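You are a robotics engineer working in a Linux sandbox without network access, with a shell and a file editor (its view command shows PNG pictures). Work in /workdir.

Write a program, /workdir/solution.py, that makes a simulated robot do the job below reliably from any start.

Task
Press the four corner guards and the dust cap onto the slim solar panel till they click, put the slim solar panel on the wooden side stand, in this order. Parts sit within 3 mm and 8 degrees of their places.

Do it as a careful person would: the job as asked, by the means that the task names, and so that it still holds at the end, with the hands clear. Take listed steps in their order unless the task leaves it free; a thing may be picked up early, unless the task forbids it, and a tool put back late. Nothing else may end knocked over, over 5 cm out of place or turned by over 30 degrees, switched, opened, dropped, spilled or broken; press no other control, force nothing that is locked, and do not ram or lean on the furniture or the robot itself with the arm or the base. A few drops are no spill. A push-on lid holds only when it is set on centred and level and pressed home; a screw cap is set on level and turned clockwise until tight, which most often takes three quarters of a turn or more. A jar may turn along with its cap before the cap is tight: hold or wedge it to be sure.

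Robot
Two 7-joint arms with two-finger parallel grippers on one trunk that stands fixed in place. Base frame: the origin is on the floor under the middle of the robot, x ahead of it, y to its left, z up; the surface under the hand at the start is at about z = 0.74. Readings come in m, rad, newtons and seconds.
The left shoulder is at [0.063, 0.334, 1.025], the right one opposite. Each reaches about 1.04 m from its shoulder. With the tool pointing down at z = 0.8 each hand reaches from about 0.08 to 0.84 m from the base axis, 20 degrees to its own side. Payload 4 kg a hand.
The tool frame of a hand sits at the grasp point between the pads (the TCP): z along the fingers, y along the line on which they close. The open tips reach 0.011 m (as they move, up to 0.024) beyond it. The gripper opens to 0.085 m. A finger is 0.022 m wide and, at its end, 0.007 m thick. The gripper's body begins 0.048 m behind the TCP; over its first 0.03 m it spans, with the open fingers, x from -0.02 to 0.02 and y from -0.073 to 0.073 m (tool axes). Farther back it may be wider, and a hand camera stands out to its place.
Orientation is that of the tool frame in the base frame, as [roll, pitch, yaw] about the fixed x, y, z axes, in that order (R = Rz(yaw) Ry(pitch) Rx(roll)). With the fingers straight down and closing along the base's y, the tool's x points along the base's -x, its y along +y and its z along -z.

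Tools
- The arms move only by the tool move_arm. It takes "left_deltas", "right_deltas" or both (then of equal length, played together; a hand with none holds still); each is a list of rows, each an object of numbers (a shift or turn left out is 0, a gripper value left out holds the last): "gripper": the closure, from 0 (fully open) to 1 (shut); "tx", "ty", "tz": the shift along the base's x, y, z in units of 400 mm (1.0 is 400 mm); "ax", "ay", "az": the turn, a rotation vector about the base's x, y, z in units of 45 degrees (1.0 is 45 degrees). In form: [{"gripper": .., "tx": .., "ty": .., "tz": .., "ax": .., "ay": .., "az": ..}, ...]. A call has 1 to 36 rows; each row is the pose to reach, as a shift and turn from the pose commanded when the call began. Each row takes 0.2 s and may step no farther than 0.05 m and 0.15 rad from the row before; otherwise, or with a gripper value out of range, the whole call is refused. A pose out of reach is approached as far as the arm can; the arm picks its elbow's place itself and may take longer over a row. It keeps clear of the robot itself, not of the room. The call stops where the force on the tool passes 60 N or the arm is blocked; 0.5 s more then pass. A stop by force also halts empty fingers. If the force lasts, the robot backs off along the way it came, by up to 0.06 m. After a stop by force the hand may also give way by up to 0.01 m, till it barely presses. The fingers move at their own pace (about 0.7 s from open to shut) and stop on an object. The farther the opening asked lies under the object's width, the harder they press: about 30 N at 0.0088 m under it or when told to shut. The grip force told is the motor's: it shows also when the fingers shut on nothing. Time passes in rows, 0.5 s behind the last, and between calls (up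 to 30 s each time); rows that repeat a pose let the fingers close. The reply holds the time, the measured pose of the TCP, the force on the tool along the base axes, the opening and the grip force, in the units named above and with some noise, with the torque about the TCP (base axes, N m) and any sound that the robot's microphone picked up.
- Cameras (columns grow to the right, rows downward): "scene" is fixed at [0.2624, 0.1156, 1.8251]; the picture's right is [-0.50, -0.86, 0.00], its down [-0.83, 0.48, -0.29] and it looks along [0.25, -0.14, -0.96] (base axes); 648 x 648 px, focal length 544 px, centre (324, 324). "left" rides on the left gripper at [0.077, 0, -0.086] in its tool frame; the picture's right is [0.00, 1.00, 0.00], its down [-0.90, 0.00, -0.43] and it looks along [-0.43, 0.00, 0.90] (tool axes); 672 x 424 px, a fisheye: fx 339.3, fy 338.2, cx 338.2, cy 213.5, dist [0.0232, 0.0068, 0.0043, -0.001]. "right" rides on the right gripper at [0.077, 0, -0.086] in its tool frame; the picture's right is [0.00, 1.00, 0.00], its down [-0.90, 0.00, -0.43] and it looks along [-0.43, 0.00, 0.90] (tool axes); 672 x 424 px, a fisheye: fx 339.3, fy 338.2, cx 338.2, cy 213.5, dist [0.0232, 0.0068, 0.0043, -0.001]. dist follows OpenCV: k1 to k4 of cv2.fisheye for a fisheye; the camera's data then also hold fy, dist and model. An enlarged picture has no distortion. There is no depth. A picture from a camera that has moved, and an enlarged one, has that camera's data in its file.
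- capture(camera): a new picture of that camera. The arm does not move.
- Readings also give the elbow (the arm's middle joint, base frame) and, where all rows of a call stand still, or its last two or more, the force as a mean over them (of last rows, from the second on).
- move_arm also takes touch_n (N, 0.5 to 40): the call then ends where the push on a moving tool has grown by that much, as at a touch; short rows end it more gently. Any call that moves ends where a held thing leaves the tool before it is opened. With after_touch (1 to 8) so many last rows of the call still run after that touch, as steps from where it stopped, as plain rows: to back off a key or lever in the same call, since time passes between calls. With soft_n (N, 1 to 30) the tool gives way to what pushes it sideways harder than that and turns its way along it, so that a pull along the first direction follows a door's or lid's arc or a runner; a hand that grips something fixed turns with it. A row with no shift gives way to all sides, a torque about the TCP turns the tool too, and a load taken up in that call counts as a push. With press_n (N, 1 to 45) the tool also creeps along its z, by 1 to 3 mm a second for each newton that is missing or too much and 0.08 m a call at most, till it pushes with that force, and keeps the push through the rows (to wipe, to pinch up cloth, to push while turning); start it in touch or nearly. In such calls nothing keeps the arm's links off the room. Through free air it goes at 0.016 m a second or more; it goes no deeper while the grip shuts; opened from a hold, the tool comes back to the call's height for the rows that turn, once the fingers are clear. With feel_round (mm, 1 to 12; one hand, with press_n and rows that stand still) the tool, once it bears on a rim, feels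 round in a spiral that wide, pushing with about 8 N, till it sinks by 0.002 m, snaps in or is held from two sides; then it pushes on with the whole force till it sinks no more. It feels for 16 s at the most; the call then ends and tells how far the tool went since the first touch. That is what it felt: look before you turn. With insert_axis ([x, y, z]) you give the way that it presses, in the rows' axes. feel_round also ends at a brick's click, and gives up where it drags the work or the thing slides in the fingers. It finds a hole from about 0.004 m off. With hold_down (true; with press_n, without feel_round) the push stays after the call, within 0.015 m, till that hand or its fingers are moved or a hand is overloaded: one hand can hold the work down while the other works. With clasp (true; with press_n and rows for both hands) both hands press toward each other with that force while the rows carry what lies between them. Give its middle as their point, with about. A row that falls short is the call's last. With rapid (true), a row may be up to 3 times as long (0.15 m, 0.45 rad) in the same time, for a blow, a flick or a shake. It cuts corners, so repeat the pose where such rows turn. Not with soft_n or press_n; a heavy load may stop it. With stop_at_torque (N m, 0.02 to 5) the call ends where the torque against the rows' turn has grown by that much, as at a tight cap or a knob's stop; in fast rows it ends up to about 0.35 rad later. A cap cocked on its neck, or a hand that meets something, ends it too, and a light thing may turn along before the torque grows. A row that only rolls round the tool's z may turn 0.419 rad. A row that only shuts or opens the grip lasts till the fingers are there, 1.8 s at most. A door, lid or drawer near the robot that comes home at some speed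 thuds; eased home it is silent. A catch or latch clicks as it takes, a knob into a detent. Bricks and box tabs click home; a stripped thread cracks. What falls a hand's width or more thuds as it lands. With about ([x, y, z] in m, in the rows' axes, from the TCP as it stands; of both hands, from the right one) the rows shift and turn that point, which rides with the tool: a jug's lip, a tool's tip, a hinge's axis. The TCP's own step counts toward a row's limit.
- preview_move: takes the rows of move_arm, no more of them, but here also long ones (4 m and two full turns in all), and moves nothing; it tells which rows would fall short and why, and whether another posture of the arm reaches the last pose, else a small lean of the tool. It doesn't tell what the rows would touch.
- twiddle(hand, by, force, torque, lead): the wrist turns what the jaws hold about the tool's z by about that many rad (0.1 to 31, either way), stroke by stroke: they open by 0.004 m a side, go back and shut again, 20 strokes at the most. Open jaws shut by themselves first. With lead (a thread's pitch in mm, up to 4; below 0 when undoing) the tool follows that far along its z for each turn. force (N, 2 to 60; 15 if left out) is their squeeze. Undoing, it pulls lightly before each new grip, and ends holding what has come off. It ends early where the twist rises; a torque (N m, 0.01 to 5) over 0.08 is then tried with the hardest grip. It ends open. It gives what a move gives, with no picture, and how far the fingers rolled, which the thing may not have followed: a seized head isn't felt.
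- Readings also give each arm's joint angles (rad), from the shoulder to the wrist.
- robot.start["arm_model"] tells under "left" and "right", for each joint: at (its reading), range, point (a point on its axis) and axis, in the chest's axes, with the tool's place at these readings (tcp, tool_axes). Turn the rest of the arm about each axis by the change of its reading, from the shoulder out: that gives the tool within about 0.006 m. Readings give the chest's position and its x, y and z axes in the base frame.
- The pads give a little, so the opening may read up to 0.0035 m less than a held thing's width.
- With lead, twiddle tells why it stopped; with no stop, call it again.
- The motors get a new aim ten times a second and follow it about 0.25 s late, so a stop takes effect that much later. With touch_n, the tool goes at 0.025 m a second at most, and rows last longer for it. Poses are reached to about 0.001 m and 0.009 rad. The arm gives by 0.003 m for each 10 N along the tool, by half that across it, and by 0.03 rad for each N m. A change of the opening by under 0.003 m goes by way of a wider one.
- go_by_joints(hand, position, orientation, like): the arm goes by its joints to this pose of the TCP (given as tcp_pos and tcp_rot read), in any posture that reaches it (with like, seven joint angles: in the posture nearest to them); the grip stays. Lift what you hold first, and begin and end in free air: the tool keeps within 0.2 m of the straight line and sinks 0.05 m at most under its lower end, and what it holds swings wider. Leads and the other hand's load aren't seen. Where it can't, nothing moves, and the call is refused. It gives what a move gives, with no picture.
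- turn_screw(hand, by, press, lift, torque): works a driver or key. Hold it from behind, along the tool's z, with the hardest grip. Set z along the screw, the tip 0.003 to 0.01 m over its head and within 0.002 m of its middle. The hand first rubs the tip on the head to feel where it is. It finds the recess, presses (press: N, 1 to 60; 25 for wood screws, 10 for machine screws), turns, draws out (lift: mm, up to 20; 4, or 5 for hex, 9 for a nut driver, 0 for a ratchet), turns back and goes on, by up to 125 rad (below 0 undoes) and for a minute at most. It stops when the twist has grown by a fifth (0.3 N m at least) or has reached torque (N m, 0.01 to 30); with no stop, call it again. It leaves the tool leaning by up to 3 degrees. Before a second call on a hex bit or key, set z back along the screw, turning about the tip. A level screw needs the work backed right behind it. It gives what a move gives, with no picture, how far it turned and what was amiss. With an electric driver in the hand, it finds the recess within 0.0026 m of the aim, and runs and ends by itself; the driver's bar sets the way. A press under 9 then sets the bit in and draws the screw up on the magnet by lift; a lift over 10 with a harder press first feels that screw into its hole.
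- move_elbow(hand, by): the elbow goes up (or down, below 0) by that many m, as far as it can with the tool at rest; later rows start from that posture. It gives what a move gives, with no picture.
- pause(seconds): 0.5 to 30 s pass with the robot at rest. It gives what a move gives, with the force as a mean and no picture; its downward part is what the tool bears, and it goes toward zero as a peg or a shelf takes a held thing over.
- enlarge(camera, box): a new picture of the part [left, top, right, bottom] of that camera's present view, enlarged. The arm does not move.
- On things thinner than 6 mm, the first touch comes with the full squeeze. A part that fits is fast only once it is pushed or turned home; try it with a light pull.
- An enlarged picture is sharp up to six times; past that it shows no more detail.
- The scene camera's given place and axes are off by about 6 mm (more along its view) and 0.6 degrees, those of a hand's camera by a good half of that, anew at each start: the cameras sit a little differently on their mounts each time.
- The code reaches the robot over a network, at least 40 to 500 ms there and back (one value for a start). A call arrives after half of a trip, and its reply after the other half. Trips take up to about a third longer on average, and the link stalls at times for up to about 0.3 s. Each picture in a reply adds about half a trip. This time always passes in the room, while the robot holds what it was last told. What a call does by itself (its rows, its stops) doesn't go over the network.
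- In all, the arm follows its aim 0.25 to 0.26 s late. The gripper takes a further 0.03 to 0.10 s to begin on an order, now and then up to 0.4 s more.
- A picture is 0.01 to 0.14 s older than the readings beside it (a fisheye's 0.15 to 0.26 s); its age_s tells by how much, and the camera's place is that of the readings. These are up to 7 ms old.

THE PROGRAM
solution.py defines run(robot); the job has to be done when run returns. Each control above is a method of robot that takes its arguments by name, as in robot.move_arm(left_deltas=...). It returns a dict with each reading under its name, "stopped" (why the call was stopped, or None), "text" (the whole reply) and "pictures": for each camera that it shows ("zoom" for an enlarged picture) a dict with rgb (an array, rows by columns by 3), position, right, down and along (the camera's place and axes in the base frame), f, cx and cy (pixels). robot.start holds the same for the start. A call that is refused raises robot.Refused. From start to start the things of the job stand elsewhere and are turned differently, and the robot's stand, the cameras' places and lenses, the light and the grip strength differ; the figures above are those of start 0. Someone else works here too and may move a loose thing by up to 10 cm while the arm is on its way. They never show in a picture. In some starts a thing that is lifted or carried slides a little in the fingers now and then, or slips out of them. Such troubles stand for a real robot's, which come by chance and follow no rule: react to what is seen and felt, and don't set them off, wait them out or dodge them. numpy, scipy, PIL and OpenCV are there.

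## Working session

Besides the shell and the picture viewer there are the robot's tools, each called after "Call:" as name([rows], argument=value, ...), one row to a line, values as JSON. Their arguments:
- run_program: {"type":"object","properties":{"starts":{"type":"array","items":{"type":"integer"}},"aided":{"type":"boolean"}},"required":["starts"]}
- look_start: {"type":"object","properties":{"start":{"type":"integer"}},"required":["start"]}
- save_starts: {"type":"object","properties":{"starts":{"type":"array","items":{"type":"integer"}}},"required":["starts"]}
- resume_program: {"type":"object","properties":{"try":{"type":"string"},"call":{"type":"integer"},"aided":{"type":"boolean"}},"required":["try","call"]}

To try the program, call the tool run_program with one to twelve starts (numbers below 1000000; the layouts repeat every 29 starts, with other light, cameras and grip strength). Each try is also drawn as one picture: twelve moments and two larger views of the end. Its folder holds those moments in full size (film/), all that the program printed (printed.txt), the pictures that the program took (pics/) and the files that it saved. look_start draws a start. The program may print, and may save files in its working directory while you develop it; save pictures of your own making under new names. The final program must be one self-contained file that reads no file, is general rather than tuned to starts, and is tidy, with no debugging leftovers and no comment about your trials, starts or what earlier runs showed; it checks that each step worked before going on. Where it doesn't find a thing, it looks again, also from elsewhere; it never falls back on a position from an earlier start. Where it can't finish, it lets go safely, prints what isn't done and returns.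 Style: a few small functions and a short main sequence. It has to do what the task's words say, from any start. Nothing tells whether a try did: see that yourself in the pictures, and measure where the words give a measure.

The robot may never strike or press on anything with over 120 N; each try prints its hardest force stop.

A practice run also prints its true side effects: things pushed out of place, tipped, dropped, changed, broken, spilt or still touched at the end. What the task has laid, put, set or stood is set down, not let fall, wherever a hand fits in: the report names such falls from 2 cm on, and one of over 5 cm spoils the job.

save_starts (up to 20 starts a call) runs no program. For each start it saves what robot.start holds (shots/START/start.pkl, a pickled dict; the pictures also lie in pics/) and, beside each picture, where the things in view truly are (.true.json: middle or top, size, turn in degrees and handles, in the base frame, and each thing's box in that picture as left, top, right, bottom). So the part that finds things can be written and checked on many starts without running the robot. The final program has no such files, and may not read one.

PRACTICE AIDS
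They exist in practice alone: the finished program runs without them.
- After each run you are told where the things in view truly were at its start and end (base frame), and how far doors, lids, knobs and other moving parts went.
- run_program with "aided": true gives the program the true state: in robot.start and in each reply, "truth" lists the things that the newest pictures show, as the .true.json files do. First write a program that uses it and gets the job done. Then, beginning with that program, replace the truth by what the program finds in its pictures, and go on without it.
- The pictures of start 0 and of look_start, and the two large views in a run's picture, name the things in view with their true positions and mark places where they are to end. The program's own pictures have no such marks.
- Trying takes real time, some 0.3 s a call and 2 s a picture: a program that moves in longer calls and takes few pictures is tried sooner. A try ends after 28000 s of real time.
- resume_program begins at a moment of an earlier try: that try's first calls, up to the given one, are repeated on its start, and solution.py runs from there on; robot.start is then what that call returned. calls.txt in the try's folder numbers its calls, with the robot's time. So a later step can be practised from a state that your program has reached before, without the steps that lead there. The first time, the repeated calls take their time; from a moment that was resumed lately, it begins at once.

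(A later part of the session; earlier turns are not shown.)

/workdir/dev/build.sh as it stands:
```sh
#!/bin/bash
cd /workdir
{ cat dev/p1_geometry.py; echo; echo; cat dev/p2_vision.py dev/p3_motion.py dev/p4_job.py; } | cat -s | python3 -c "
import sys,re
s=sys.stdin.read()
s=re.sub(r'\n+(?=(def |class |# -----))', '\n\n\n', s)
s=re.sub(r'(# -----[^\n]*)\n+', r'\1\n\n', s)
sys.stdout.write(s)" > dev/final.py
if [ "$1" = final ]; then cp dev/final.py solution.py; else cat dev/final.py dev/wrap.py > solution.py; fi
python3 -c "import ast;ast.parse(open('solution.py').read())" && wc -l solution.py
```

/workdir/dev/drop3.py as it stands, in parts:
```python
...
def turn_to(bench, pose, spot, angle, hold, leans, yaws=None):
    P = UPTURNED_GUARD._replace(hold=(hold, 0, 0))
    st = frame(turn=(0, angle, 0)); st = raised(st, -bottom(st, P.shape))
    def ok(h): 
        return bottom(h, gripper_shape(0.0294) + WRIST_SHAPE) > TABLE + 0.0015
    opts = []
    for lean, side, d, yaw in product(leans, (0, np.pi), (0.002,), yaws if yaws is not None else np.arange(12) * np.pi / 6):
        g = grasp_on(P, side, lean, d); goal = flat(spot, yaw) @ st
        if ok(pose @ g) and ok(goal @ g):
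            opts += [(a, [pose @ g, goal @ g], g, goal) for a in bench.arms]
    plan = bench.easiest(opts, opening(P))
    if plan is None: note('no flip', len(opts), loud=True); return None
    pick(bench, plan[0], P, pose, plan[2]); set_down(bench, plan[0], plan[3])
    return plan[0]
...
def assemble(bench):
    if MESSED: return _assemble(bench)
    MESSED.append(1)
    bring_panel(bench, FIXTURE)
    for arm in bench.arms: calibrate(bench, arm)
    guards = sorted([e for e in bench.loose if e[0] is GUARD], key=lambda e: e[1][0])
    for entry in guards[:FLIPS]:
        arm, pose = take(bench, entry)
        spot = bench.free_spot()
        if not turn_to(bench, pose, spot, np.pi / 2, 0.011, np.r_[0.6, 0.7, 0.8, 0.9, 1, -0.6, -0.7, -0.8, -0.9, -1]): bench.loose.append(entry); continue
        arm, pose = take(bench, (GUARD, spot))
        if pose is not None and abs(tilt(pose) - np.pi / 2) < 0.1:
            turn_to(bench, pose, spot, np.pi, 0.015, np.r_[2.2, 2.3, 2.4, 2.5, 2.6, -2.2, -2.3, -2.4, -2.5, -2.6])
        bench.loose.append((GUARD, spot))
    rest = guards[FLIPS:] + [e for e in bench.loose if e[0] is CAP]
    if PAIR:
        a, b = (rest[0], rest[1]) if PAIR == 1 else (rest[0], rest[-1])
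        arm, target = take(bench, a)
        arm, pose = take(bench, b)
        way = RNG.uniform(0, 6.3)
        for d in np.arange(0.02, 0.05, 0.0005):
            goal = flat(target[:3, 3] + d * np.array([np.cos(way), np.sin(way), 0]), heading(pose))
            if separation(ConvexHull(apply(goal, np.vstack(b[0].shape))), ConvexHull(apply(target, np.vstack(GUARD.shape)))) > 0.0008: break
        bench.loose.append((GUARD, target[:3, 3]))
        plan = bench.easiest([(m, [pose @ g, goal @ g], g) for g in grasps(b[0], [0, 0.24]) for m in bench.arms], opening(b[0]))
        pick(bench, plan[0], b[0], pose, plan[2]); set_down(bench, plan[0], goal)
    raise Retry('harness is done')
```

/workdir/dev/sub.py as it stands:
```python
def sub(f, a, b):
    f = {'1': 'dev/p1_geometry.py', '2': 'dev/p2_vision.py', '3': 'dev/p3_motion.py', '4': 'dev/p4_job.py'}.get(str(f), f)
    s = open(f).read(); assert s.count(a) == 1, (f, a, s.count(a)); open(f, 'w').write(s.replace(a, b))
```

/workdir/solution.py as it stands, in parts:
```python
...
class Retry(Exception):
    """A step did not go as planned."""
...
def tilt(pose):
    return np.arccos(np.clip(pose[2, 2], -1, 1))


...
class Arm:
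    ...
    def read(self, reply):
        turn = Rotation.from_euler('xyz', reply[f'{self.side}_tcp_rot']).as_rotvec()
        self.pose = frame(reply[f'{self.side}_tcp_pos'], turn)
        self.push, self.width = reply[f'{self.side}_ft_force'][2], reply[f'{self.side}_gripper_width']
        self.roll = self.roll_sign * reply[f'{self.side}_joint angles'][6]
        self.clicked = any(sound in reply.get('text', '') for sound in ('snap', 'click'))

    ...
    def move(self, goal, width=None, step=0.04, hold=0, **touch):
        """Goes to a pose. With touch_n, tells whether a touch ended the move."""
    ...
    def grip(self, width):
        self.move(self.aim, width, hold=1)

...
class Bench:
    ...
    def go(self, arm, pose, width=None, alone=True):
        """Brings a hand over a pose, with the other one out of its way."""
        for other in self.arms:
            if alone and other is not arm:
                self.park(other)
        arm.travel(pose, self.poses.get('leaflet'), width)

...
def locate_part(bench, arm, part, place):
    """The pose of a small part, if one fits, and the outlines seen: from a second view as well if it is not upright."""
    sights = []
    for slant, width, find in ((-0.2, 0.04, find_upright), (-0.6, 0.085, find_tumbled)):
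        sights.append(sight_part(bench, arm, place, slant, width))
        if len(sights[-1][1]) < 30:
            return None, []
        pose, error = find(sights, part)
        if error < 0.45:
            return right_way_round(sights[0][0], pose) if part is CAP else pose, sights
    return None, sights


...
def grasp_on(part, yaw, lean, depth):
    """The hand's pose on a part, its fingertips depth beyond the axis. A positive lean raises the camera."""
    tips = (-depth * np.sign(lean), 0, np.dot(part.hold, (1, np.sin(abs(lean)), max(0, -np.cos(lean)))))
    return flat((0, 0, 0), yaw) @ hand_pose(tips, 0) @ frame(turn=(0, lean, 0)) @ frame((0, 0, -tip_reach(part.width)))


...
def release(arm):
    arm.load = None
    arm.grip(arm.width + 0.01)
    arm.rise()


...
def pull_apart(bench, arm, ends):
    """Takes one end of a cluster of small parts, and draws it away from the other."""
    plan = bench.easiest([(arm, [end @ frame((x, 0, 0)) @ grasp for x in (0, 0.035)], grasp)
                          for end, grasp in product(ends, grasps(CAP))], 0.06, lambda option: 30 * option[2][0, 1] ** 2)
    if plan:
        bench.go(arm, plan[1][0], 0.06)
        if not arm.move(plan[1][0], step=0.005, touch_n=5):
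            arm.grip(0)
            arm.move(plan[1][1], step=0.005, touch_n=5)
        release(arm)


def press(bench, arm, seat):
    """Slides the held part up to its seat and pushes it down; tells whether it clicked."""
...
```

Call:
run_program(starts=[0,2,3,9])

```text
start 0: the program ran to its end; ended at 652 s after 365 calls; force stops 0; side effects: none; picture: runs/026_start0/film.png
truly, at the start (base frame, m): corner guard middle [0.451, 0.119, 0.754], turned 29.0 degrees; corner guard middle [0.811, 0.245, 0.754], turned -11.0 degrees; corner guard middle [0.435, 0.209, 0.754], turned 117.0 degrees; corner guard middle [0.377, -0.033, 0.754], turned 56.0 degrees; dust cap middle [0.442, -0.124, 0.748], turned 173.0 degrees; slim solar panel middle [0.609, 0.047, 0.757], turned 58.0 degrees; wooden side stand top [0.518, -0.347, 0.764], turned -90.0 degrees; black plug middle [0.654, 0.544, 0.746], turned -90.0 degrees; leaflet middle [0.866, -0.111, 0.873], turned -88.0 degrees
truly, at the end (base frame, m): corner guard middle [0.503, -0.476, 0.784], turned -180.0 degrees; corner guard middle [0.538, -0.476, 0.784], turned -90.0 degrees; corner guard middle [0.538, -0.219, 0.784], turned 0.0 degrees; corner guard middle [0.502, -0.219, 0.784], turned 90.0 degrees; dust cap middle [0.52, -0.259, 0.791], turned 173.0 degrees; slim solar panel middle [0.52, -0.347, 0.777], turned 90.0 degrees; wooden side stand top [0.518, -0.347, 0.764], turned -90.0 degrees; spring plunger middle [0.418, -0.597, 0.773], turned -90.0 degrees; spring plunger middle [0.468, -0.597, 0.773], turned -90.0 degrees; spring plunger middle [0.518, -0.597, 0.773], turned -90.0 degrees; spring plunger middle [0.568, -0.597, 0.773], turned -90.0 degrees; plunger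 holder middle [0.518, -0.597, 0.748], turned -90.0 degrees; spring plunger middle [0.618, -0.597, 0.773], turned -90.0 degrees; black plug middle [0.654, 0.544, 0.746], turned -90.0 degrees; union nut middle [0.403, -0.746, 0.747], turned 90.0 degrees
132s #66 TILT corner guard (113, [434.0, 20.0, 758.0])
176s #87 TILT corner guard (112, [355.0, 52.0, 757.0])
198s #102 pic21 Looking again: harness is done.
253s #122 TILT corner guard False
296s #128 pull_apart left [450.  124.5 740. ][  0.    0.  113.8] [469.6  80.2 740. ][  0.    0.  -66.2]
303s #132 TILT corner guard (113, [355.0, 52.0, 757.0])
342s #150 TILT corner guard (112, [434.0, 20.0, 758.0])
447s #228 pic39 Looking again: no loose corner guard is in sight.
647s #362 pic58 Done: all five parts have clicked in, and the panel lies on the stand.

start 2: the program ran to its end; ended at 670 s after 381 calls; force stops 0; side effects: none; picture: runs/026_start2/film.png
truly, at the start (base frame, m): corner guard middle [0.668, 0.135, 0.754], turned -163.0 degrees; corner guard middle [0.375, -0.002, 0.754], turned 137.0 degrees; corner guard middle [0.428, 0.112, 0.754], turned -40.0 degrees; corner guard middle [0.406, 0.213, 0.754], turned 152.0 degrees; dust cap middle [0.347, 0.073, 0.748], turned -33.0 degrees; slim solar panel middle [0.558, 0.098, 0.777], turned -90.0 degrees; wooden side stand top [0.518, -0.247, 0.764], turned -90.0 degrees
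truly, at the end (base frame, m): corner guard middle [0.501, -0.117, 0.784], turned 90.0 degrees; corner guard middle [0.501, -0.375, 0.784], turned -179.0 degrees; corner guard middle [0.536, -0.117, 0.784], turned -1.0 degrees; corner guard middle [0.537, -0.375, 0.784], turned -90.0 degrees; dust cap middle [0.519, -0.334, 0.791], turned -33.0 degrees; slim solar panel middle [0.519, -0.246, 0.777], turned -90.0 degrees; wooden side stand top [0.518, -0.247, 0.764], turned -90.0 degrees; spring plunger middle [0.418, -0.497, 0.773], turned -90.0 degrees; spring plunger middle [0.468, -0.497, 0.773], turned -90.0 degrees; spring plunger middle [0.518, -0.497, 0.773], turned -90.0 degrees; spring plunger middle [0.568, -0.497, 0.773], turned -90.0 degrees; plunger holder middle [0.518, -0.497, 0.748], turned -90.0 degrees; spring plunger middle [0.618, -0.497, 0.773], turned -90.0 degrees; union nut middle [0.403, -0.646, 0.747], turned 90.0 degrees; union nut middle [0.411, -0.713, 0.747], turned 90.0 degrees; black plug middle [0.654, 0.644, 0.746], turned -90.0 degrees
115s #50 TILT corner guard (112, [440.0, 27.0, 758.0])
156s #68 TILT corner guard (112, [378.0, -71.0, 758.0])
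191s #91 pic19 Looking again: harness is done.
245s #111 TILT corner guard False
288s #117 pull_apart left [447.2  75.3 740. ][  0.    0.  -63.1] [424.7 119.6 740. ][  0.    0.  116.9]
292s #121 TILT corner guard (112, [440.0, 27.0, 758.0])
308s #129 pic29 Looking again: the fingers met something on their way to the corner guard.
440s #213 TILT corner guard (112, [439.0, 27.0, 758.0])
516s #264 TILT corner guard (113, [378.0, -71.0, 758.0])
665s #378 pic58 Done: all five parts have clicked in, and the panel lies on the stand.

start 3: the program ran to its end; ended at 658 s after 379 calls; force stops 0; side effects: none; picture: runs/026_start3/film.png
truly, at the start (base frame, m): corner guard middle [0.563, 0.132, 0.754], turned -19.0 degrees; corner guard middle [0.546, 0.199, 0.754], turned 53.0 degrees; corner guard middle [0.766, 0.213, 0.754], turned -128.0 degrees; corner guard middle [0.546, 0.028, 0.754], turned -133.0 degrees; dust cap middle [0.845, 0.104, 0.748], turned 45.0 degrees; slim solar panel middle [0.658, -0.002, 0.777], turned -90.0 degrees; wooden side stand top [0.618, -0.347, 0.764], turned -90.0 degrees
truly, at the end (base frame, m): corner guard middle [0.599, -0.476, 0.784], turned 180.0 degrees; corner guard middle [0.635, -0.476, 0.784], turned -90.0 degrees; corner guard middle [0.635, -0.218, 0.784], turned 0.0 degrees; corner guard middle [0.599, -0.218, 0.784], turned 90.0 degrees; dust cap middle [0.617, -0.435, 0.791], turned 15.0 degrees; slim solar panel middle [0.617, -0.347, 0.777], turned -90.0 degrees; wooden side stand top [0.618, -0.347, 0.764], turned -90.0 degrees; spring plunger middle [0.518, -0.597, 0.773], turned -90.0 degrees; spring plunger middle [0.568, -0.597, 0.773], turned -90.0 degrees; spring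 plunger middle [0.618, -0.597, 0.773], turned -90.0 degrees; plunger holder middle [0.618, -0.597, 0.748], turned -90.0 degrees; spring plunger middle [0.668, -0.597, 0.773], turned -90.0 degrees
111s #51 TILT corner guard (112, [453.0, -15.0, 758.0])
127s #59 pic15 Looking again: the fingers missed the corner guard.
214s #96 pic23 Looking again: the left arm stopped short: stopped in row 14 (left hand): the held thing left the tool; the commanded pose is now the measured one.
302s #144 TILT corner guard (114, [527.0, 101.0, 759.0])
367s #189 TILT corner guard (112, [453.0, -15.0, 758.0])
403s #205 TILT corner guard (113, [527.0, -76.0, 759.0])
581s #340 pic53 Looking again: the right arm stopped short: stopped in row 2 (right hand): the held thing left the tool; the commanded pose is now the measured one.
653s #376 pic61 Done: all five parts have clicked in, and the panel lies on the stand.

start 9: the program ran to its end; ended at 623 s after 355 calls; force stops 0; side effects: none; picture: runs/026_start9/film.png
truly, at the start (base frame, m): corner guard middle [0.746, 0.261, 0.754], turned -95.0 degrees; corner guard middle [0.414, 0.119, 0.754], turned 12.0 degrees; corner guard middle [0.732, 0.329, 0.754], turned 170.0 degrees; corner guard middle [0.735, 0.213, 0.754], turned -101.0 degrees; dust cap middle [0.459, 0.177, 0.748], turned -54.0 degrees; slim solar panel middle [0.608, 0.048, 0.777], turned -90.0 degrees; wooden side stand top [0.568, -0.297, 0.764], turned -90.0 degrees; leaflet middle [0.816, -0.082, 0.873], turned -84.0 degrees
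truly, at the end (base frame, m): corner guard middle [0.549, -0.426, 0.784], turned 180.0 degrees; corner guard middle [0.585, -0.426, 0.784], turned -90.0 degrees; corner guard middle [0.548, -0.169, 0.784], turned 90.0 degrees; corner guard middle [0.584, -0.169, 0.784], turned 0.0 degrees; dust cap middle [0.567, -0.386, 0.791], turned -43.0 degrees; slim solar panel middle [0.566, -0.298, 0.777], turned -90.0 degrees; wooden side stand top [0.568, -0.297, 0.764], turned -90.0 degrees; spring plunger middle [0.468, -0.547, 0.773], turned -90.0 degrees; spring plunger middle [0.518, -0.547, 0.773], turned -90.0 degrees; spring plunger middle [0.568, -0.547, 0.773], turned -90.0 degrees; plunger holder middle [0.568, -0.547, 0.748], turned -90.0 degrees; spring plunger middle [0.618, -0.547, 0.773], turned -90.0 degrees; spring plunger middle [0.668, -0.547, 0.773], turned -90.0 degrees; union nut middle [0.453, -0.696, 0.747], turned 90.0 degrees
113s #54 TILT corner guard (113, [453.0, 8.0, 758.0])
144s #57 no flip 120
165s #75 pic17 Looking again: harness is done.
258s #127 TILT corner guard (48, [757.0, 245.0, 740.0])
341s #182 TILT corner guard (113, [453.0, 8.0, 758.0])
492s #274 pic40 Looking again: the fingers missed the dust cap.
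618s #352 pic53 Done: all five parts have clicked in, and the panel lies on the stand.
```

```bash
cd /workdir && f(){ grep -v fit_panel runs/$1/trace.txt | grep -v ' pattern' | awk -v a=$2 -v b=$3 '($1+0>=a && $1+0<=b)' | cut -c1-190; echo; }; f 026_start2 288 310;  f 026_start2 436 462; f 026_start3 110 128; f 026_start9 478 493; f 026_start9 215 262 | grep -v '  mv'; grep survey runs/026_start9/trace.txt
```

```text
288s #117    mv l 5 [409.6 151.2 833.1] [-179.5    0.   -63.1] F [-0.2, 0.2, 0.1] w 0.0406 0.2 q   
288s #117 pull_apart left [447.2  75.3 740. ][  0.    0.  -63.1] [424.7 119.6 740. ][  0.    0.  116.9]
290s #118    mv l 11 [398.8  14.9 854.1] [-179.8    0.2    7.4] F [-0.6, -0.6, 0.5] w 0.0406 0.2 q [0.4, 0.7, -0.6, 1.7, 0.4, 0.9, -1.3]  
290s #119   look 28 f 1056
290s #119 find_upright corner guard [435.8  34.4 740. ][   0.     0.  -150.3] 1.794 tilt 0 low 740.0
292s #120    mv l 4 [466.9  23.1 831.7] [-179.7    0.1    7.2] F [-0.1, -0.3, 0.2] w 0.0851 0.0 q   
292s #121   look 29 f 1122
292s #121 find_tumbled corner guard [439.6  26.7 757.7][-179.9   67.7  -60.4] 0.117 tilt 112 low 739.9
292s #121 TILT corner guard (112, [440.0, 27.0, 758.0])
296s #122    mv l 15 [ 420.9  452.9 1078.9] [-179.8    0.1   84. ] F [0.0, 0.2, 0.0] w 0.0851 0.0 q [-0.5, 0.2, -0.2, 1.6, 0.0, 1.4, -1.2]  
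302s #123    mv r 27 [413.4  69.7 835.9] [-179.9   32.1  119.5] F [-0.7, -0.3, -0.9] w 0.028 0.0 q [1.2, 1.0, 0.3, 1.2, 0.3, 1.3, 0.9]  
304s #124    mv r 3 [414.5  71.4 787.5] [180.   32.2 119.9] F [-0.8, -0.4, 2.8] w 0.028 0.0 q   
304s #125    mv r 1 [414.9  71.1 787.2] [179.8  32.1 119.9] F [-1.5, -0.3, 4.4] w 0.028 0.0 q   
305s #126    mv r 1 [414.9  70.6 787.2] [179.8  32.4 119.5] F [-0.1, 1.8, 4.4] w 0.028 0.2 q   
306s #127    mv r 1 [415.   70.6 787.2] [179.8  32.5 119.5] F [-0.4, 0.3, 4.4] w 0.028 0.4 q   
307s #128    mv r 1 [415.1  70.3 787.3] [179.6  32.4 119.4] F [-0.6, 1.2, 5.3] w 0.028 1.0 q   
308s #129    mv r 5 [414.8  69.7 787.3] [179.9  32.4 119.7] F [-0.3, 0.6, 1.5] w 0.028 0.3 q  stopped in row 2 (right hand): the force on the tool changed by as much as was asked; the comman
309s #130    mv l 2 [ 420.9  452.7 1078.9] [-179.8    0.1   84. ] F [0.4, -0.4, 0.6] w 0.0851 0.0 q   
310s #131    mv r 2 [414.3  69.5 787.5] [179.9  32.4 119.2] F [0.4, 1.1, 0.3] w 0.0381 0.1 q   

438s #210    mv l 13 [457.6  82.2 853.4] [-179.7   -0.1  -84.6] F [0.8, -0.9, 0.7] w 0.0397 0.0 q [0.2, 0.7, -0.5, 1.7, 0.4, 0.9, 0.6]  
438s #211   look 42 f 1001
438s #211 find_upright corner guard [434.9  34.4 740. ][   0.     0.  -150.1] 1.365 tilt 0 low 740.0
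440s #212    mv l 4 [465.9  11.4 830.6] [-179.9    0.   -84.6] F [0.7, -0.5, 0.3] w 0.0851 0.0 q   
440s #213   look 43 f 1080
440s #213 find_tumbled corner guard [439.4  26.5 757.6][-179.    67.7  -59.7] 0.075 tilt 112 low 739.7
440s #213 TILT corner guard (112, [439.0, 27.0, 758.0])
444s #214    mv l 15 [ 420.8  452.8 1079.4] [-179.9   -0.1   -9.4] F [-0.4, -0.1, 1.3] w 0.0851 0.0 q [-0.4, 0.2, -0.1, 1.6, 0.0, 1.4, 0.5]  
450s #215    mv r 27 [418.1  63.4 835.5] [-180.    20.6  119.6] F [-0.1, -0.7, 0.5] w 0.0277 0.1 q [1.1, 0.8, 0.1, 1.3, 0.2, 1.2, 1.0]  
452s #216    mv r 3 [418.8  63.5 787.2] [-180.    20.7  119.5] F [1.1, -0.3, -0.7] w 0.0277 0.0 q   
452s #217    mv r 1 [418.7  63.  788.1] [-180.    20.6  119.5] F [0.2, -0.2, 0.4] w 0.0277 0.1 q   
453s #218    mv r 1 [419.4  62.  788. ] [-180.    20.6  119.5] F [-0.3, -0.3, -0.3] w 0.0277 0.1 q   
455s #219    mv r 5 [423.1  55.  767.2] [-180.    20.6  119.5] F [-0.8, 0.8, -0.2] w 0.0277 0.1 q   
456s #220    mv r 2 [422.9  55.1 767.4] [-180.    20.6  119.5] F [-1.0, 0.7, -1.0] w 0.0161 39.7 q   
458s #221    mv r 5 [423.5  54.  837.7] [-180.    20.6  119.5] F [0.3, 0.9, 0.1] w 0.0161 40.0 q   
458s #221 picked right corner guard [439.4  26.5 757.6][-179.    67.7  -59.7] grasp [-22.1  -0.2  27.2][   0.   -88.3 -179.6]

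111s #50    mv r 8 [484.2   9.9 833.7] [179.7  -0.1  39. ] F [0.4, 0.3, -0.2] w 0.0847 0.0 q [0.6, 0.8, -0.2, 1.4, 0.2, 0.9, -0.1]  
111s #51   look 14 f 898
111s #51 find_tumbled corner guard [453.3 -15.  757.6][179.3  68.   28.8] 0.145 tilt 112 low 739.7
111s #51 TILT corner guard (112, [453.0, -15.0, 758.0])
115s #52    mv r 16 [ 419.3 -449.5 1080.7] [179.7  -0.1 -26.1] F [-0.1, 0.6, -0.6] w 0.0847 0.2 q [-0.2, 0.2, 0.2, 1.6, -0.0, 1.4, -0.1]  
119s #53    mv l 17 [509.2  17.8 854.8] [180.    0.3  13.6] F [0.3, 0.7, 0.1] w 0.0397 0.2 q [0.7, 0.7, 0.2, 1.4, -0.2, 1.0, -0.7]  
119s #54   look 15 f 944
119s #54 find_upright corner guard [546.1  26.6 740. ][   0.     0.  -132.8] 0.112 tilt 0 low 740.0
122s #55    mv l 11 [562.4  43.5 834.8] [-180.    34.2   47. ] F [0.3, -0.2, -0.4] w 0.0414 0.0 q [0.3, 1.0, 0.1, 1.0, -0.6, 1.5, -0.9]  
124s #56    mv l 3 [563.1  44.3 788.1] [-180.    34.3   47. ] F [-0.6, -0.6, 0.4] w 0.0414 0.0 q   
124s #57    mv l 1 [561.8  43.4 788.5] [-180.    34.2   47. ] F [-0.4, -0.2, 0.0] w 0.0414 0.1 q   
126s #58    mv l 5 [553.3  34.5 769.9] [-180.    34.3   47. ] F [0.0, -0.5, -0.4] w 0.0414 0.0 q   
127s #59    mv l 2 [553.2  34.4 770. ] [-180.    34.2   47. ] F [-0.1, -0.2, -0.7] w 0.0 22.2 q   

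479s #268    mv r 14 [ 415.2 -452.4 1086.3] [-180.    -0.3  -60.7] F [0.0, 0.4, 0.6] w 0.026 0.0 q [-0.6, 0.2, -0.3, 1.6, 0.1, 1.4, -0.8]  
482s #269    mv l 12 [461.2 137.7 854.9] [180.   -0.3  70.6] F [-1.0, 0.3, 0.1] w 0.04 0.2 q [0.7, 0.6, 0.3, 1.8, -0.2, 0.8, -1.5]  
482s #270   look 40 f 874
482s #270 find_upright dust cap [458.5 178.  740. ][0. 0. 0.] 0.14 tilt 0 low 740.0
488s #271    mv l 23 [456.8 178.8 833.8] [-179.9    0.1  -90.1] F [0.0, 0.6, -1.2] w 0.0312 0.0 q [0.1, 0.6, -0.4, 1.9, 0.4, 0.7, 0.9]  
489s #272    mv l 3 [458.1 178.2 790.1] [-179.9    0.1  -90.1] F [0.7, 0.4, 0.5] w 0.0312 0.1 q   
491s #273    mv l 5 [457.2 177.8 768. ] [-179.9    0.1  -90.1] F [-0.5, 0.2, 0.8] w 0.0312 0.0 q   
492s #274    mv l 2 [456.8 178.  768.4] [-179.9    0.1  -90.1] F [0.2, 0.9, -0.1] w 0.0 16.9 q   
493s #275    mv l 2 [456.8 178.  768.4] [-179.9    0.1  -90.1] F [-0.1, 0.9, 0.4] w 0.0103 0.1 q   

219s #93   look 24 f 770
219s #93 find_upright corner guard [729.9 328.8 740. ][  0.    0.  170.4] 0.168 tilt 0 low 740.0
227s #98 picked left corner guard [729.9 328.8 740. ][  0.    0.  170.4] grasp [-0.   0.  39.9][180.   0. 180.]
230s #100   look 25 f 767
232s #102   look 26 f 1366
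232s #102  fit_part [1.4 0.5 0.1] 0.062 192
247s #121 press corner guard True
252s #125   look 27 f 964
252s #125 find_upright corner guard [750.8 250.8 740. ][  0.    0.  173.9] 1.364 tilt 0 low 740.0
258s #127   look 28 f 1122
258s #127 find_tumbled corner guard [756.8 245.2 740.5][  37.9  -31.4 -106.9] 0.214 tilt 48 low 737.7
258s #127 TILT corner guard (48, [757.0, 245.0, 740.0])

21s #10 survey [('cor', [416.0, 126.0]), ('cor', [731.0, 330.0]), ('cor', [739.0, 213.0]), ('cor', [750.0, 261.0]), ('dus', [460.0, 182.0])]
196s #85 survey [('cor', [457.0, 20.0]), ('cor', [726.0, 330.0]), ('cor', [736.0, 213.0]), ('cor', [747.0, 251.0]), ('dus', [458.0, 180.0])]
522s #285 survey [('dus', [494.0, 216.0])]
```

```bash
cd /workdir && grep -h ' #10 survey' runs/0[12]*/trace.txt | awk -F"\\\\('" '{print NF-1}' | sort | uniq -c; python3 - <<'E'
exec(open('dev/sub.py').read())
sub(4, '''    if plan:
        bench.go(arm, plan[1][0], 0.06)
        if not arm.move(plan[1][0], step=0.005, touch_n=5):
            arm.grip(0)
            arm.move(plan[1][1], step=0.005, touch_n=5)
        release(arm)
''', '''    if plan:
        bench.go(arm, plan[1][0], 0.06)
        if not arm.move(plan[1][0], step=0.005, touch_n=5):
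            arm.grip(0)
            arm.move(plan[1][1], step=0.005, touch_n=5)
        if 0.002 < arm.width < 0.05:
            raise Retry('two small parts lay together')
        release(arm)
''')
sub(4, '''    for slant, width, find in ((-0.2, 0.04, find_upright), (-0.6, 0.085, find_tumbled)):''',
 '''    for slant, width, find, tolerance in ((-0.2, 0.04, find_upright, 0.33), (-0.6, 0.085, find_tumbled, 0.45)):''')
sub(4, "        if error < 0.45:\n            return right", "        if error < tolerance:\n            return right")
sub('dev/drop3.py', "abs(tilt(pose) - np.pi / 2) < 0.1", "abs(tilt(pose) - 1.9) < 0.4")
sub('dev/drop3.py', "np.r_[2.2, 2.3, 2.4, 2.5, 2.6, -2.2, -2.3, -2.4, -2.5, -2.6]", "np.r_[2.2:2.9:0.1, -2.9:-2.2:0.1]")
sub('dev/drop3.py', "        g = grasp_on(P, side, lean, d); goal", "        g = grasp_on(P, side, lean, d)\n        if abs((pose @ g)[2, 1]) > 0.1: continue\n        goal")
E
dev/build.sh; cat dev/drop3.py >> solution.py; echo "FLIPS, PAIR = 3, 2" >> solution.py
```

```text
      1 1
      1 4
     48 5
1157 solution.py
```

Call:
run_program(starts=[0,2,12,16])

```text
start 0: the program ran to its end; ended at 1283 s after 691 calls; force stops 0; side effects: none; picture: runs/027_start0/film.png
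truly, at the start (base frame, m): corner guard middle [0.451, 0.119, 0.754], turned 29.0 degrees; corner guard middle [0.811, 0.245, 0.754], turned -11.0 degrees; corner guard middle [0.435, 0.209, 0.754], turned 117.0 degrees; corner guard middle [0.377, -0.033, 0.754], turned 56.0 degrees; dust cap middle [0.442, -0.124, 0.748], turned 173.0 degrees; slim solar panel middle [0.609, 0.047, 0.757], turned 58.0 degrees; wooden side stand top [0.518, -0.347, 0.764], turned -90.0 degrees; black plug middle [0.654, 0.544, 0.746], turned -90.0 degrees; leaflet middle [0.866, -0.111, 0.873], turned -88.0 degrees
truly, at the end (base frame, m): corner guard middle [0.537, -0.476, 0.784], turned -90.0 degrees; corner guard middle [0.503, -0.218, 0.784], turned 90.0 degrees; corner guard middle [0.539, -0.218, 0.784], turned 0.0 degrees; corner guard middle [0.502, -0.476, 0.784], turned -180.0 degrees; dust cap middle [0.521, -0.259, 0.791], turned 173.0 degrees; slim solar panel middle [0.52, -0.347, 0.777], turned 90.0 degrees; wooden side stand top [0.518, -0.347, 0.764], turned -90.0 degrees; spring plunger middle [0.418, -0.597, 0.773], turned -90.0 degrees; spring plunger middle [0.468, -0.597, 0.773], turned -90.0 degrees; spring plunger middle [0.518, -0.597, 0.773], turned -90.0 degrees; spring plunger middle [0.568, -0.597, 0.773], turned -90.0 degrees; plunger holder middle [0.518, -0.597, 0.748], turned -90.0 degrees; spring plunger middle [0.618, -0.597, 0.773], turned -90.0 degrees; black plug middle [0.654, 0.544, 0.746], turned -90.0 degrees; union nut middle [0.403, -0.746, 0.747], turned 90.0 degrees
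128s #61 TILT corner guard (113, [435.0, 20.0, 758.0])
194s #92 TILT corner guard (113, [355.0, 52.0, 758.0])
268s #127 TILT corner guard (113, [447.0, -52.0, 757.0])
331s #161 pic24 Looking again: the left arm stopped short: None.
333s #162 pic24 Looking again: the left arm stopped short: None.
457s #233 TILT corner guard (179, [359.0, 45.0, 768.0])
503s #254 TILT corner guard (113, [433.0, 102.0, 758.0])
575s #301 TILT corner guard (179, [441.0, 24.0, 768.0])
616s #318 TILT corner guard (113, [428.0, 83.0, 758.0])
650s #334 TILT corner guard (113, [437.0, 77.0, 759.0])
689s #357 TILT corner guard (112, [432.0, 83.0, 759.0])
729s #381 TILT corner guard (114, [431.0, 83.0, 757.0])
764s #399 TILT corner guard (113, [430.0, 84.0, 758.0])
799s #417 TILT corner guard (114, [437.0, 79.0, 758.0])
834s #435 TILT corner guard (113, [430.0, 84.0, 759.0])
868s #453 TILT corner guard (113, [430.0, 84.0, 758.0])
903s #471 TILT corner guard (113, [429.0, 83.0, 758.0])
929s #485 pic61 Looking again: the parts do not all go on.
988s #505 TILT corner guard (113, [432.0, 82.0, 759.0])
1047s #523 TILT corner guard (113, [408.0, -2.0, 759.0])
1112s #572 TILT corner guard (179, [456.0, -51.0, 768.0])
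1151s #593 TILT corner guard (113, [397.0, -5.0, 758.0])
1278s #688 pic88 Done: all five parts have clicked in, and the panel lies on the stand.

start 2: the program ran to its end; ended at 925 s after 525 calls; force stops 0; side effects: none; picture: runs/027_start2/film.png
truly, at the start (base frame, m): corner guard middle [0.668, 0.135, 0.754], turned -163.0 degrees; corner guard middle [0.375, -0.002, 0.754], turned 137.0 degrees; corner guard middle [0.428, 0.112, 0.754], turned -40.0 degrees; corner guard middle [0.406, 0.213, 0.754], turned 152.0 degrees; dust cap middle [0.347, 0.073, 0.748], turned -33.0 degrees; slim solar panel middle [0.558, 0.098, 0.777], turned -90.0 degrees; wooden side stand top [0.518, -0.247, 0.764], turned -90.0 degrees
truly, at the end (base frame, m): corner guard middle [0.498, -0.119, 0.784], turned 91.0 degrees; corner guard middle [0.534, -0.118, 0.784], turned 1.0 degrees; corner guard middle [0.502, -0.376, 0.784], turned -179.0 degrees; corner guard middle [0.537, -0.376, 0.784], turned -90.0 degrees; dust cap middle [0.519, -0.335, 0.791], turned 62.0 degrees; slim solar panel middle [0.518, -0.247, 0.777], turned -89.0 degrees; wooden side stand top [0.518, -0.247, 0.764], turned -90.0 degrees; spring plunger middle [0.418, -0.497, 0.773], turned -90.0 degrees; spring plunger middle [0.468, -0.497, 0.773], turned -90.0 degrees; spring plunger middle [0.518, -0.497, 0.773], turned -90.0 degrees; spring plunger middle [0.568, -0.497, 0.773], turned -90.0 degrees; plunger holder middle [0.518, -0.497, 0.748], turned -90.0 degrees; spring plunger middle [0.618, -0.497, 0.773], turned -90.0 degrees; union nut middle [0.403, -0.646, 0.747], turned 90.0 degrees; union nut middle [0.411, -0.713, 0.747], turned 90.0 degrees
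115s #49 TILT corner guard (113, [440.0, 27.0, 757.0])
183s #86 TILT corner guard (112, [378.0, -72.0, 757.0])
258s #127 TILT corner guard (112, [372.0, -157.0, 758.0])
320s #166 pic22 Looking again: harness is done.
377s #186 TILT corner guard False
418s #190 pic30 Looking again: two small parts lay together.
515s #243 TILT corner guard (179, [445.0, 18.0, 768.0])
561s #267 TILT corner guard (114, [385.0, 34.0, 757.0])
630s #317 TILT corner guard (180, [384.0, -77.0, 767.0])
666s #335 TILT corner guard (113, [383.0, 34.0, 758.0])
740s #391 TILT corner guard (180, [379.0, -160.0, 768.0])
779s #412 TILT corner guard (113, [373.0, 31.0, 758.0])
920s #522 pic67 Done: all five parts have clicked in, and the panel lies on the stand.

start 12: the program ran to its end; ended at 2079 s after 1073 calls; force stops 0; side effects: none; picture: runs/027_start12/film.png
truly, at the start (base frame, m): corner guard middle [0.652, 0.055, 0.754], turned 74.0 degrees; corner guard middle [0.69, 0.24, 0.754], turned -91.0 degrees; corner guard middle [0.37, -0.247, 0.754], turned -146.0 degrees; corner guard middle [0.339, -0.15, 0.754], turned -174.0 degrees; dust cap middle [0.408, -0.081, 0.748], turned 44.0 degrees; slim solar panel middle [0.479, 0.184, 0.753], turned -131.0 degrees; wooden side stand top [0.518, -0.347, 0.764], turned -90.0 degrees; black plug middle [0.654, 0.544, 0.746], turned -90.0 degrees
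truly, at the end (base frame, m): corner guard middle [0.536, -0.219, 0.784], turned 1.0 degrees; corner guard middle [0.5, -0.219, 0.784], turned 90.0 degrees; corner guard middle [0.502, -0.477, 0.784], turned -180.0 degrees; corner guard middle [0.537, -0.477, 0.784], turned -90.0 degrees; dust cap middle [0.519, -0.436, 0.791], turned -43.0 degrees; slim solar panel middle [0.519, -0.348, 0.777], turned -90.0 degrees; wooden side stand top [0.518, -0.347, 0.764], turned -90.0 degrees; spring plunger middle [0.418, -0.597, 0.773], turned -90.0 degrees; spring plunger middle [0.468, -0.597, 0.773], turned -90.0 degrees; spring plunger middle [0.518, -0.597, 0.773], turned -90.0 degrees; spring plunger middle [0.568, -0.597, 0.773], turned -90.0 degrees; plunger holder middle [0.518, -0.597, 0.748], turned -90.0 degrees; spring plunger middle [0.618, -0.597, 0.773], turned -90.0 degrees; black plug middle [0.654, 0.544, 0.746], turned -90.0 degrees
143s #64 TILT corner guard (113, [432.0, 4.0, 759.0])
220s #105 TILT corner guard (112, [354.0, -7.0, 759.0])
291s #143 TILT corner guard (112, [368.0, 188.0, 757.0])
371s #184 pic24 Looking again: harness is done.
421s #203 TILT corner guard False
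459s #207 pic32 Looking again: two small parts lay together.
567s #262 TILT corner guard (179, [363.0, 179.0, 767.0])
597s #279 TILT corner guard (120, [403.0, 66.0, 761.0])
675s #335 TILT corner guard (179, [439.0, -1.0, 768.0])
720s #356 TILT corner guard (113, [450.0, 67.0, 758.0])
761s #378 TILT corner guard (114, [447.0, 65.0, 757.0])
801s #398 TILT corner guard (113, [450.0, 65.0, 757.0])
839s #417 TILT corner guard (113, [450.0, 67.0, 758.0])
880s #438 TILT corner guard (113, [451.0, 66.0, 758.0])
919s #458 TILT corner guard (113, [451.0, 66.0, 757.0])
960s #479 TILT corner guard (113, [450.0, 65.0, 758.0])
998s #498 TILT corner guard (113, [448.0, 65.0, 758.0])
1039s #519 TILT corner guard (114, [453.0, 63.0, 757.0])
1077s #538 TILT corner guard (113, [452.0, 65.0, 758.0])
1110s #557 pic70 Looking again: the parts do not all go on.
1166s #576 TILT corner guard (113, [450.0, 65.0, 757.0])
1203s #595 TILT corner guard (180, [360.0, -3.0, 769.0])
1249s #617 TILT corner guard (113, [389.0, 58.0, 757.0])
1334s #675 TILT corner guard (113, [452.0, -30.0, 759.0])
1380s #699 TILT corner guard (113, [445.0, -19.0, 759.0])
1414s #718 TILT corner guard (113, [447.0, -26.0, 758.0])
1461s #741 TILT corner guard (113, [448.0, -13.0, 759.0])
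1495s #761 TILT corner guard (113, [447.0, -27.0, 759.0])
1544s #785 TILT corner guard (113, [446.0, -14.0, 759.0])
1578s #805 TILT corner guard (113, [446.0, -26.0, 758.0])
1626s #829 TILT corner guard (113, [445.0, -15.0, 758.0])
1660s #848 TILT corner guard (113, [446.0, -25.0, 759.0])
1707s #871 TILT corner guard (113, [445.0, -13.0, 759.0])
1743s #892 TILT corner guard (113, [445.0, -26.0, 759.0])
1778s #911 pic107 Looking again: the parts do not all go on.
1843s #931 TILT corner guard (113, [447.0, -14.0, 758.0])
1909s #952 TILT corner guard (113, [401.0, 24.0, 758.0])
2073s #1070 pic127 Done: all five parts have clicked in, and the panel lies on the stand.

start 16: the program ran to its end; ended at 252 s after 133 calls; force stops 0; side effects: none; picture: runs/027_start16/film.png
truly, at the start (base frame, m): corner guard middle [0.722, 0.184, 0.754], turned -38.0 degrees; corner guard middle [0.462, -0.057, 0.754], turned -94.0 degrees; corner guard middle [0.823, 0.211, 0.754], turned -141.0 degrees; corner guard middle [0.687, 0.289, 0.754], turned 151.0 degrees; dust cap middle [0.458, -0.115, 0.748], turned -76.0 degrees; slim solar panel middle [0.515, 0.298, 0.753], turned 73.0 degrees; wooden side stand top [0.568, -0.297, 0.764], turned -90.0 degrees; leaflet middle [0.776, -0.115, 0.873], turned -91.0 degrees
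truly, at the end (base frame, m): corner guard middle [0.48, 0.091, 0.754], turned -60.0 degrees; corner guard middle [0.441, 0.019, 0.754], turned 120.0 degrees; corner guard middle [0.823, 0.211, 0.754], turned -141.0 degrees; corner guard middle [0.687, 0.289, 0.754], turned 151.0 degrees; dust cap middle [0.458, -0.115, 0.748], turned -76.0 degrees; slim solar panel middle [0.61, 0.048, 0.777], turned 91.0 degrees; wooden side stand top [0.568, -0.297, 0.764], turned -90.0 degrees; leaflet middle [0.776, -0.115, 0.873], turned -91.0 degrees; spring plunger middle [0.468, -0.547, 0.773], turned -90.0 degrees; spring plunger middle [0.518, -0.547, 0.773], turned -90.0 degrees; spring plunger middle [0.568, -0.547, 0.773], turned -90.0 degrees; plunger holder middle [0.568, -0.547, 0.748], turned -90.0 degrees; spring plunger middle [0.618, -0.547, 0.773], turned -90.0 degrees
130s #66 TILT corner guard (113, [445.0, 14.0, 758.0])
166s #86 no flip 120
207s #110 TILT corner guard (111, [478.0, 98.0, 758.0])
Traceback (most recent call last):
  File "solution.py", line 1152, in run
    try: _run(Proxy(robot))
         ~~~~^^^^^^^^^^^^^^
  File "solution.py", line 1067, in run
    assemble(bench)
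    ~~~~~~~~^^^^^^^
  File "solution.py", line 1209, in assemble
    pick(bench, plan[0], b[0], pose, plan[2]); set_down(bench, plan[0], goal)
                ~~~~^^^
TypeError: 'NoneType' object is not subscriptable
```

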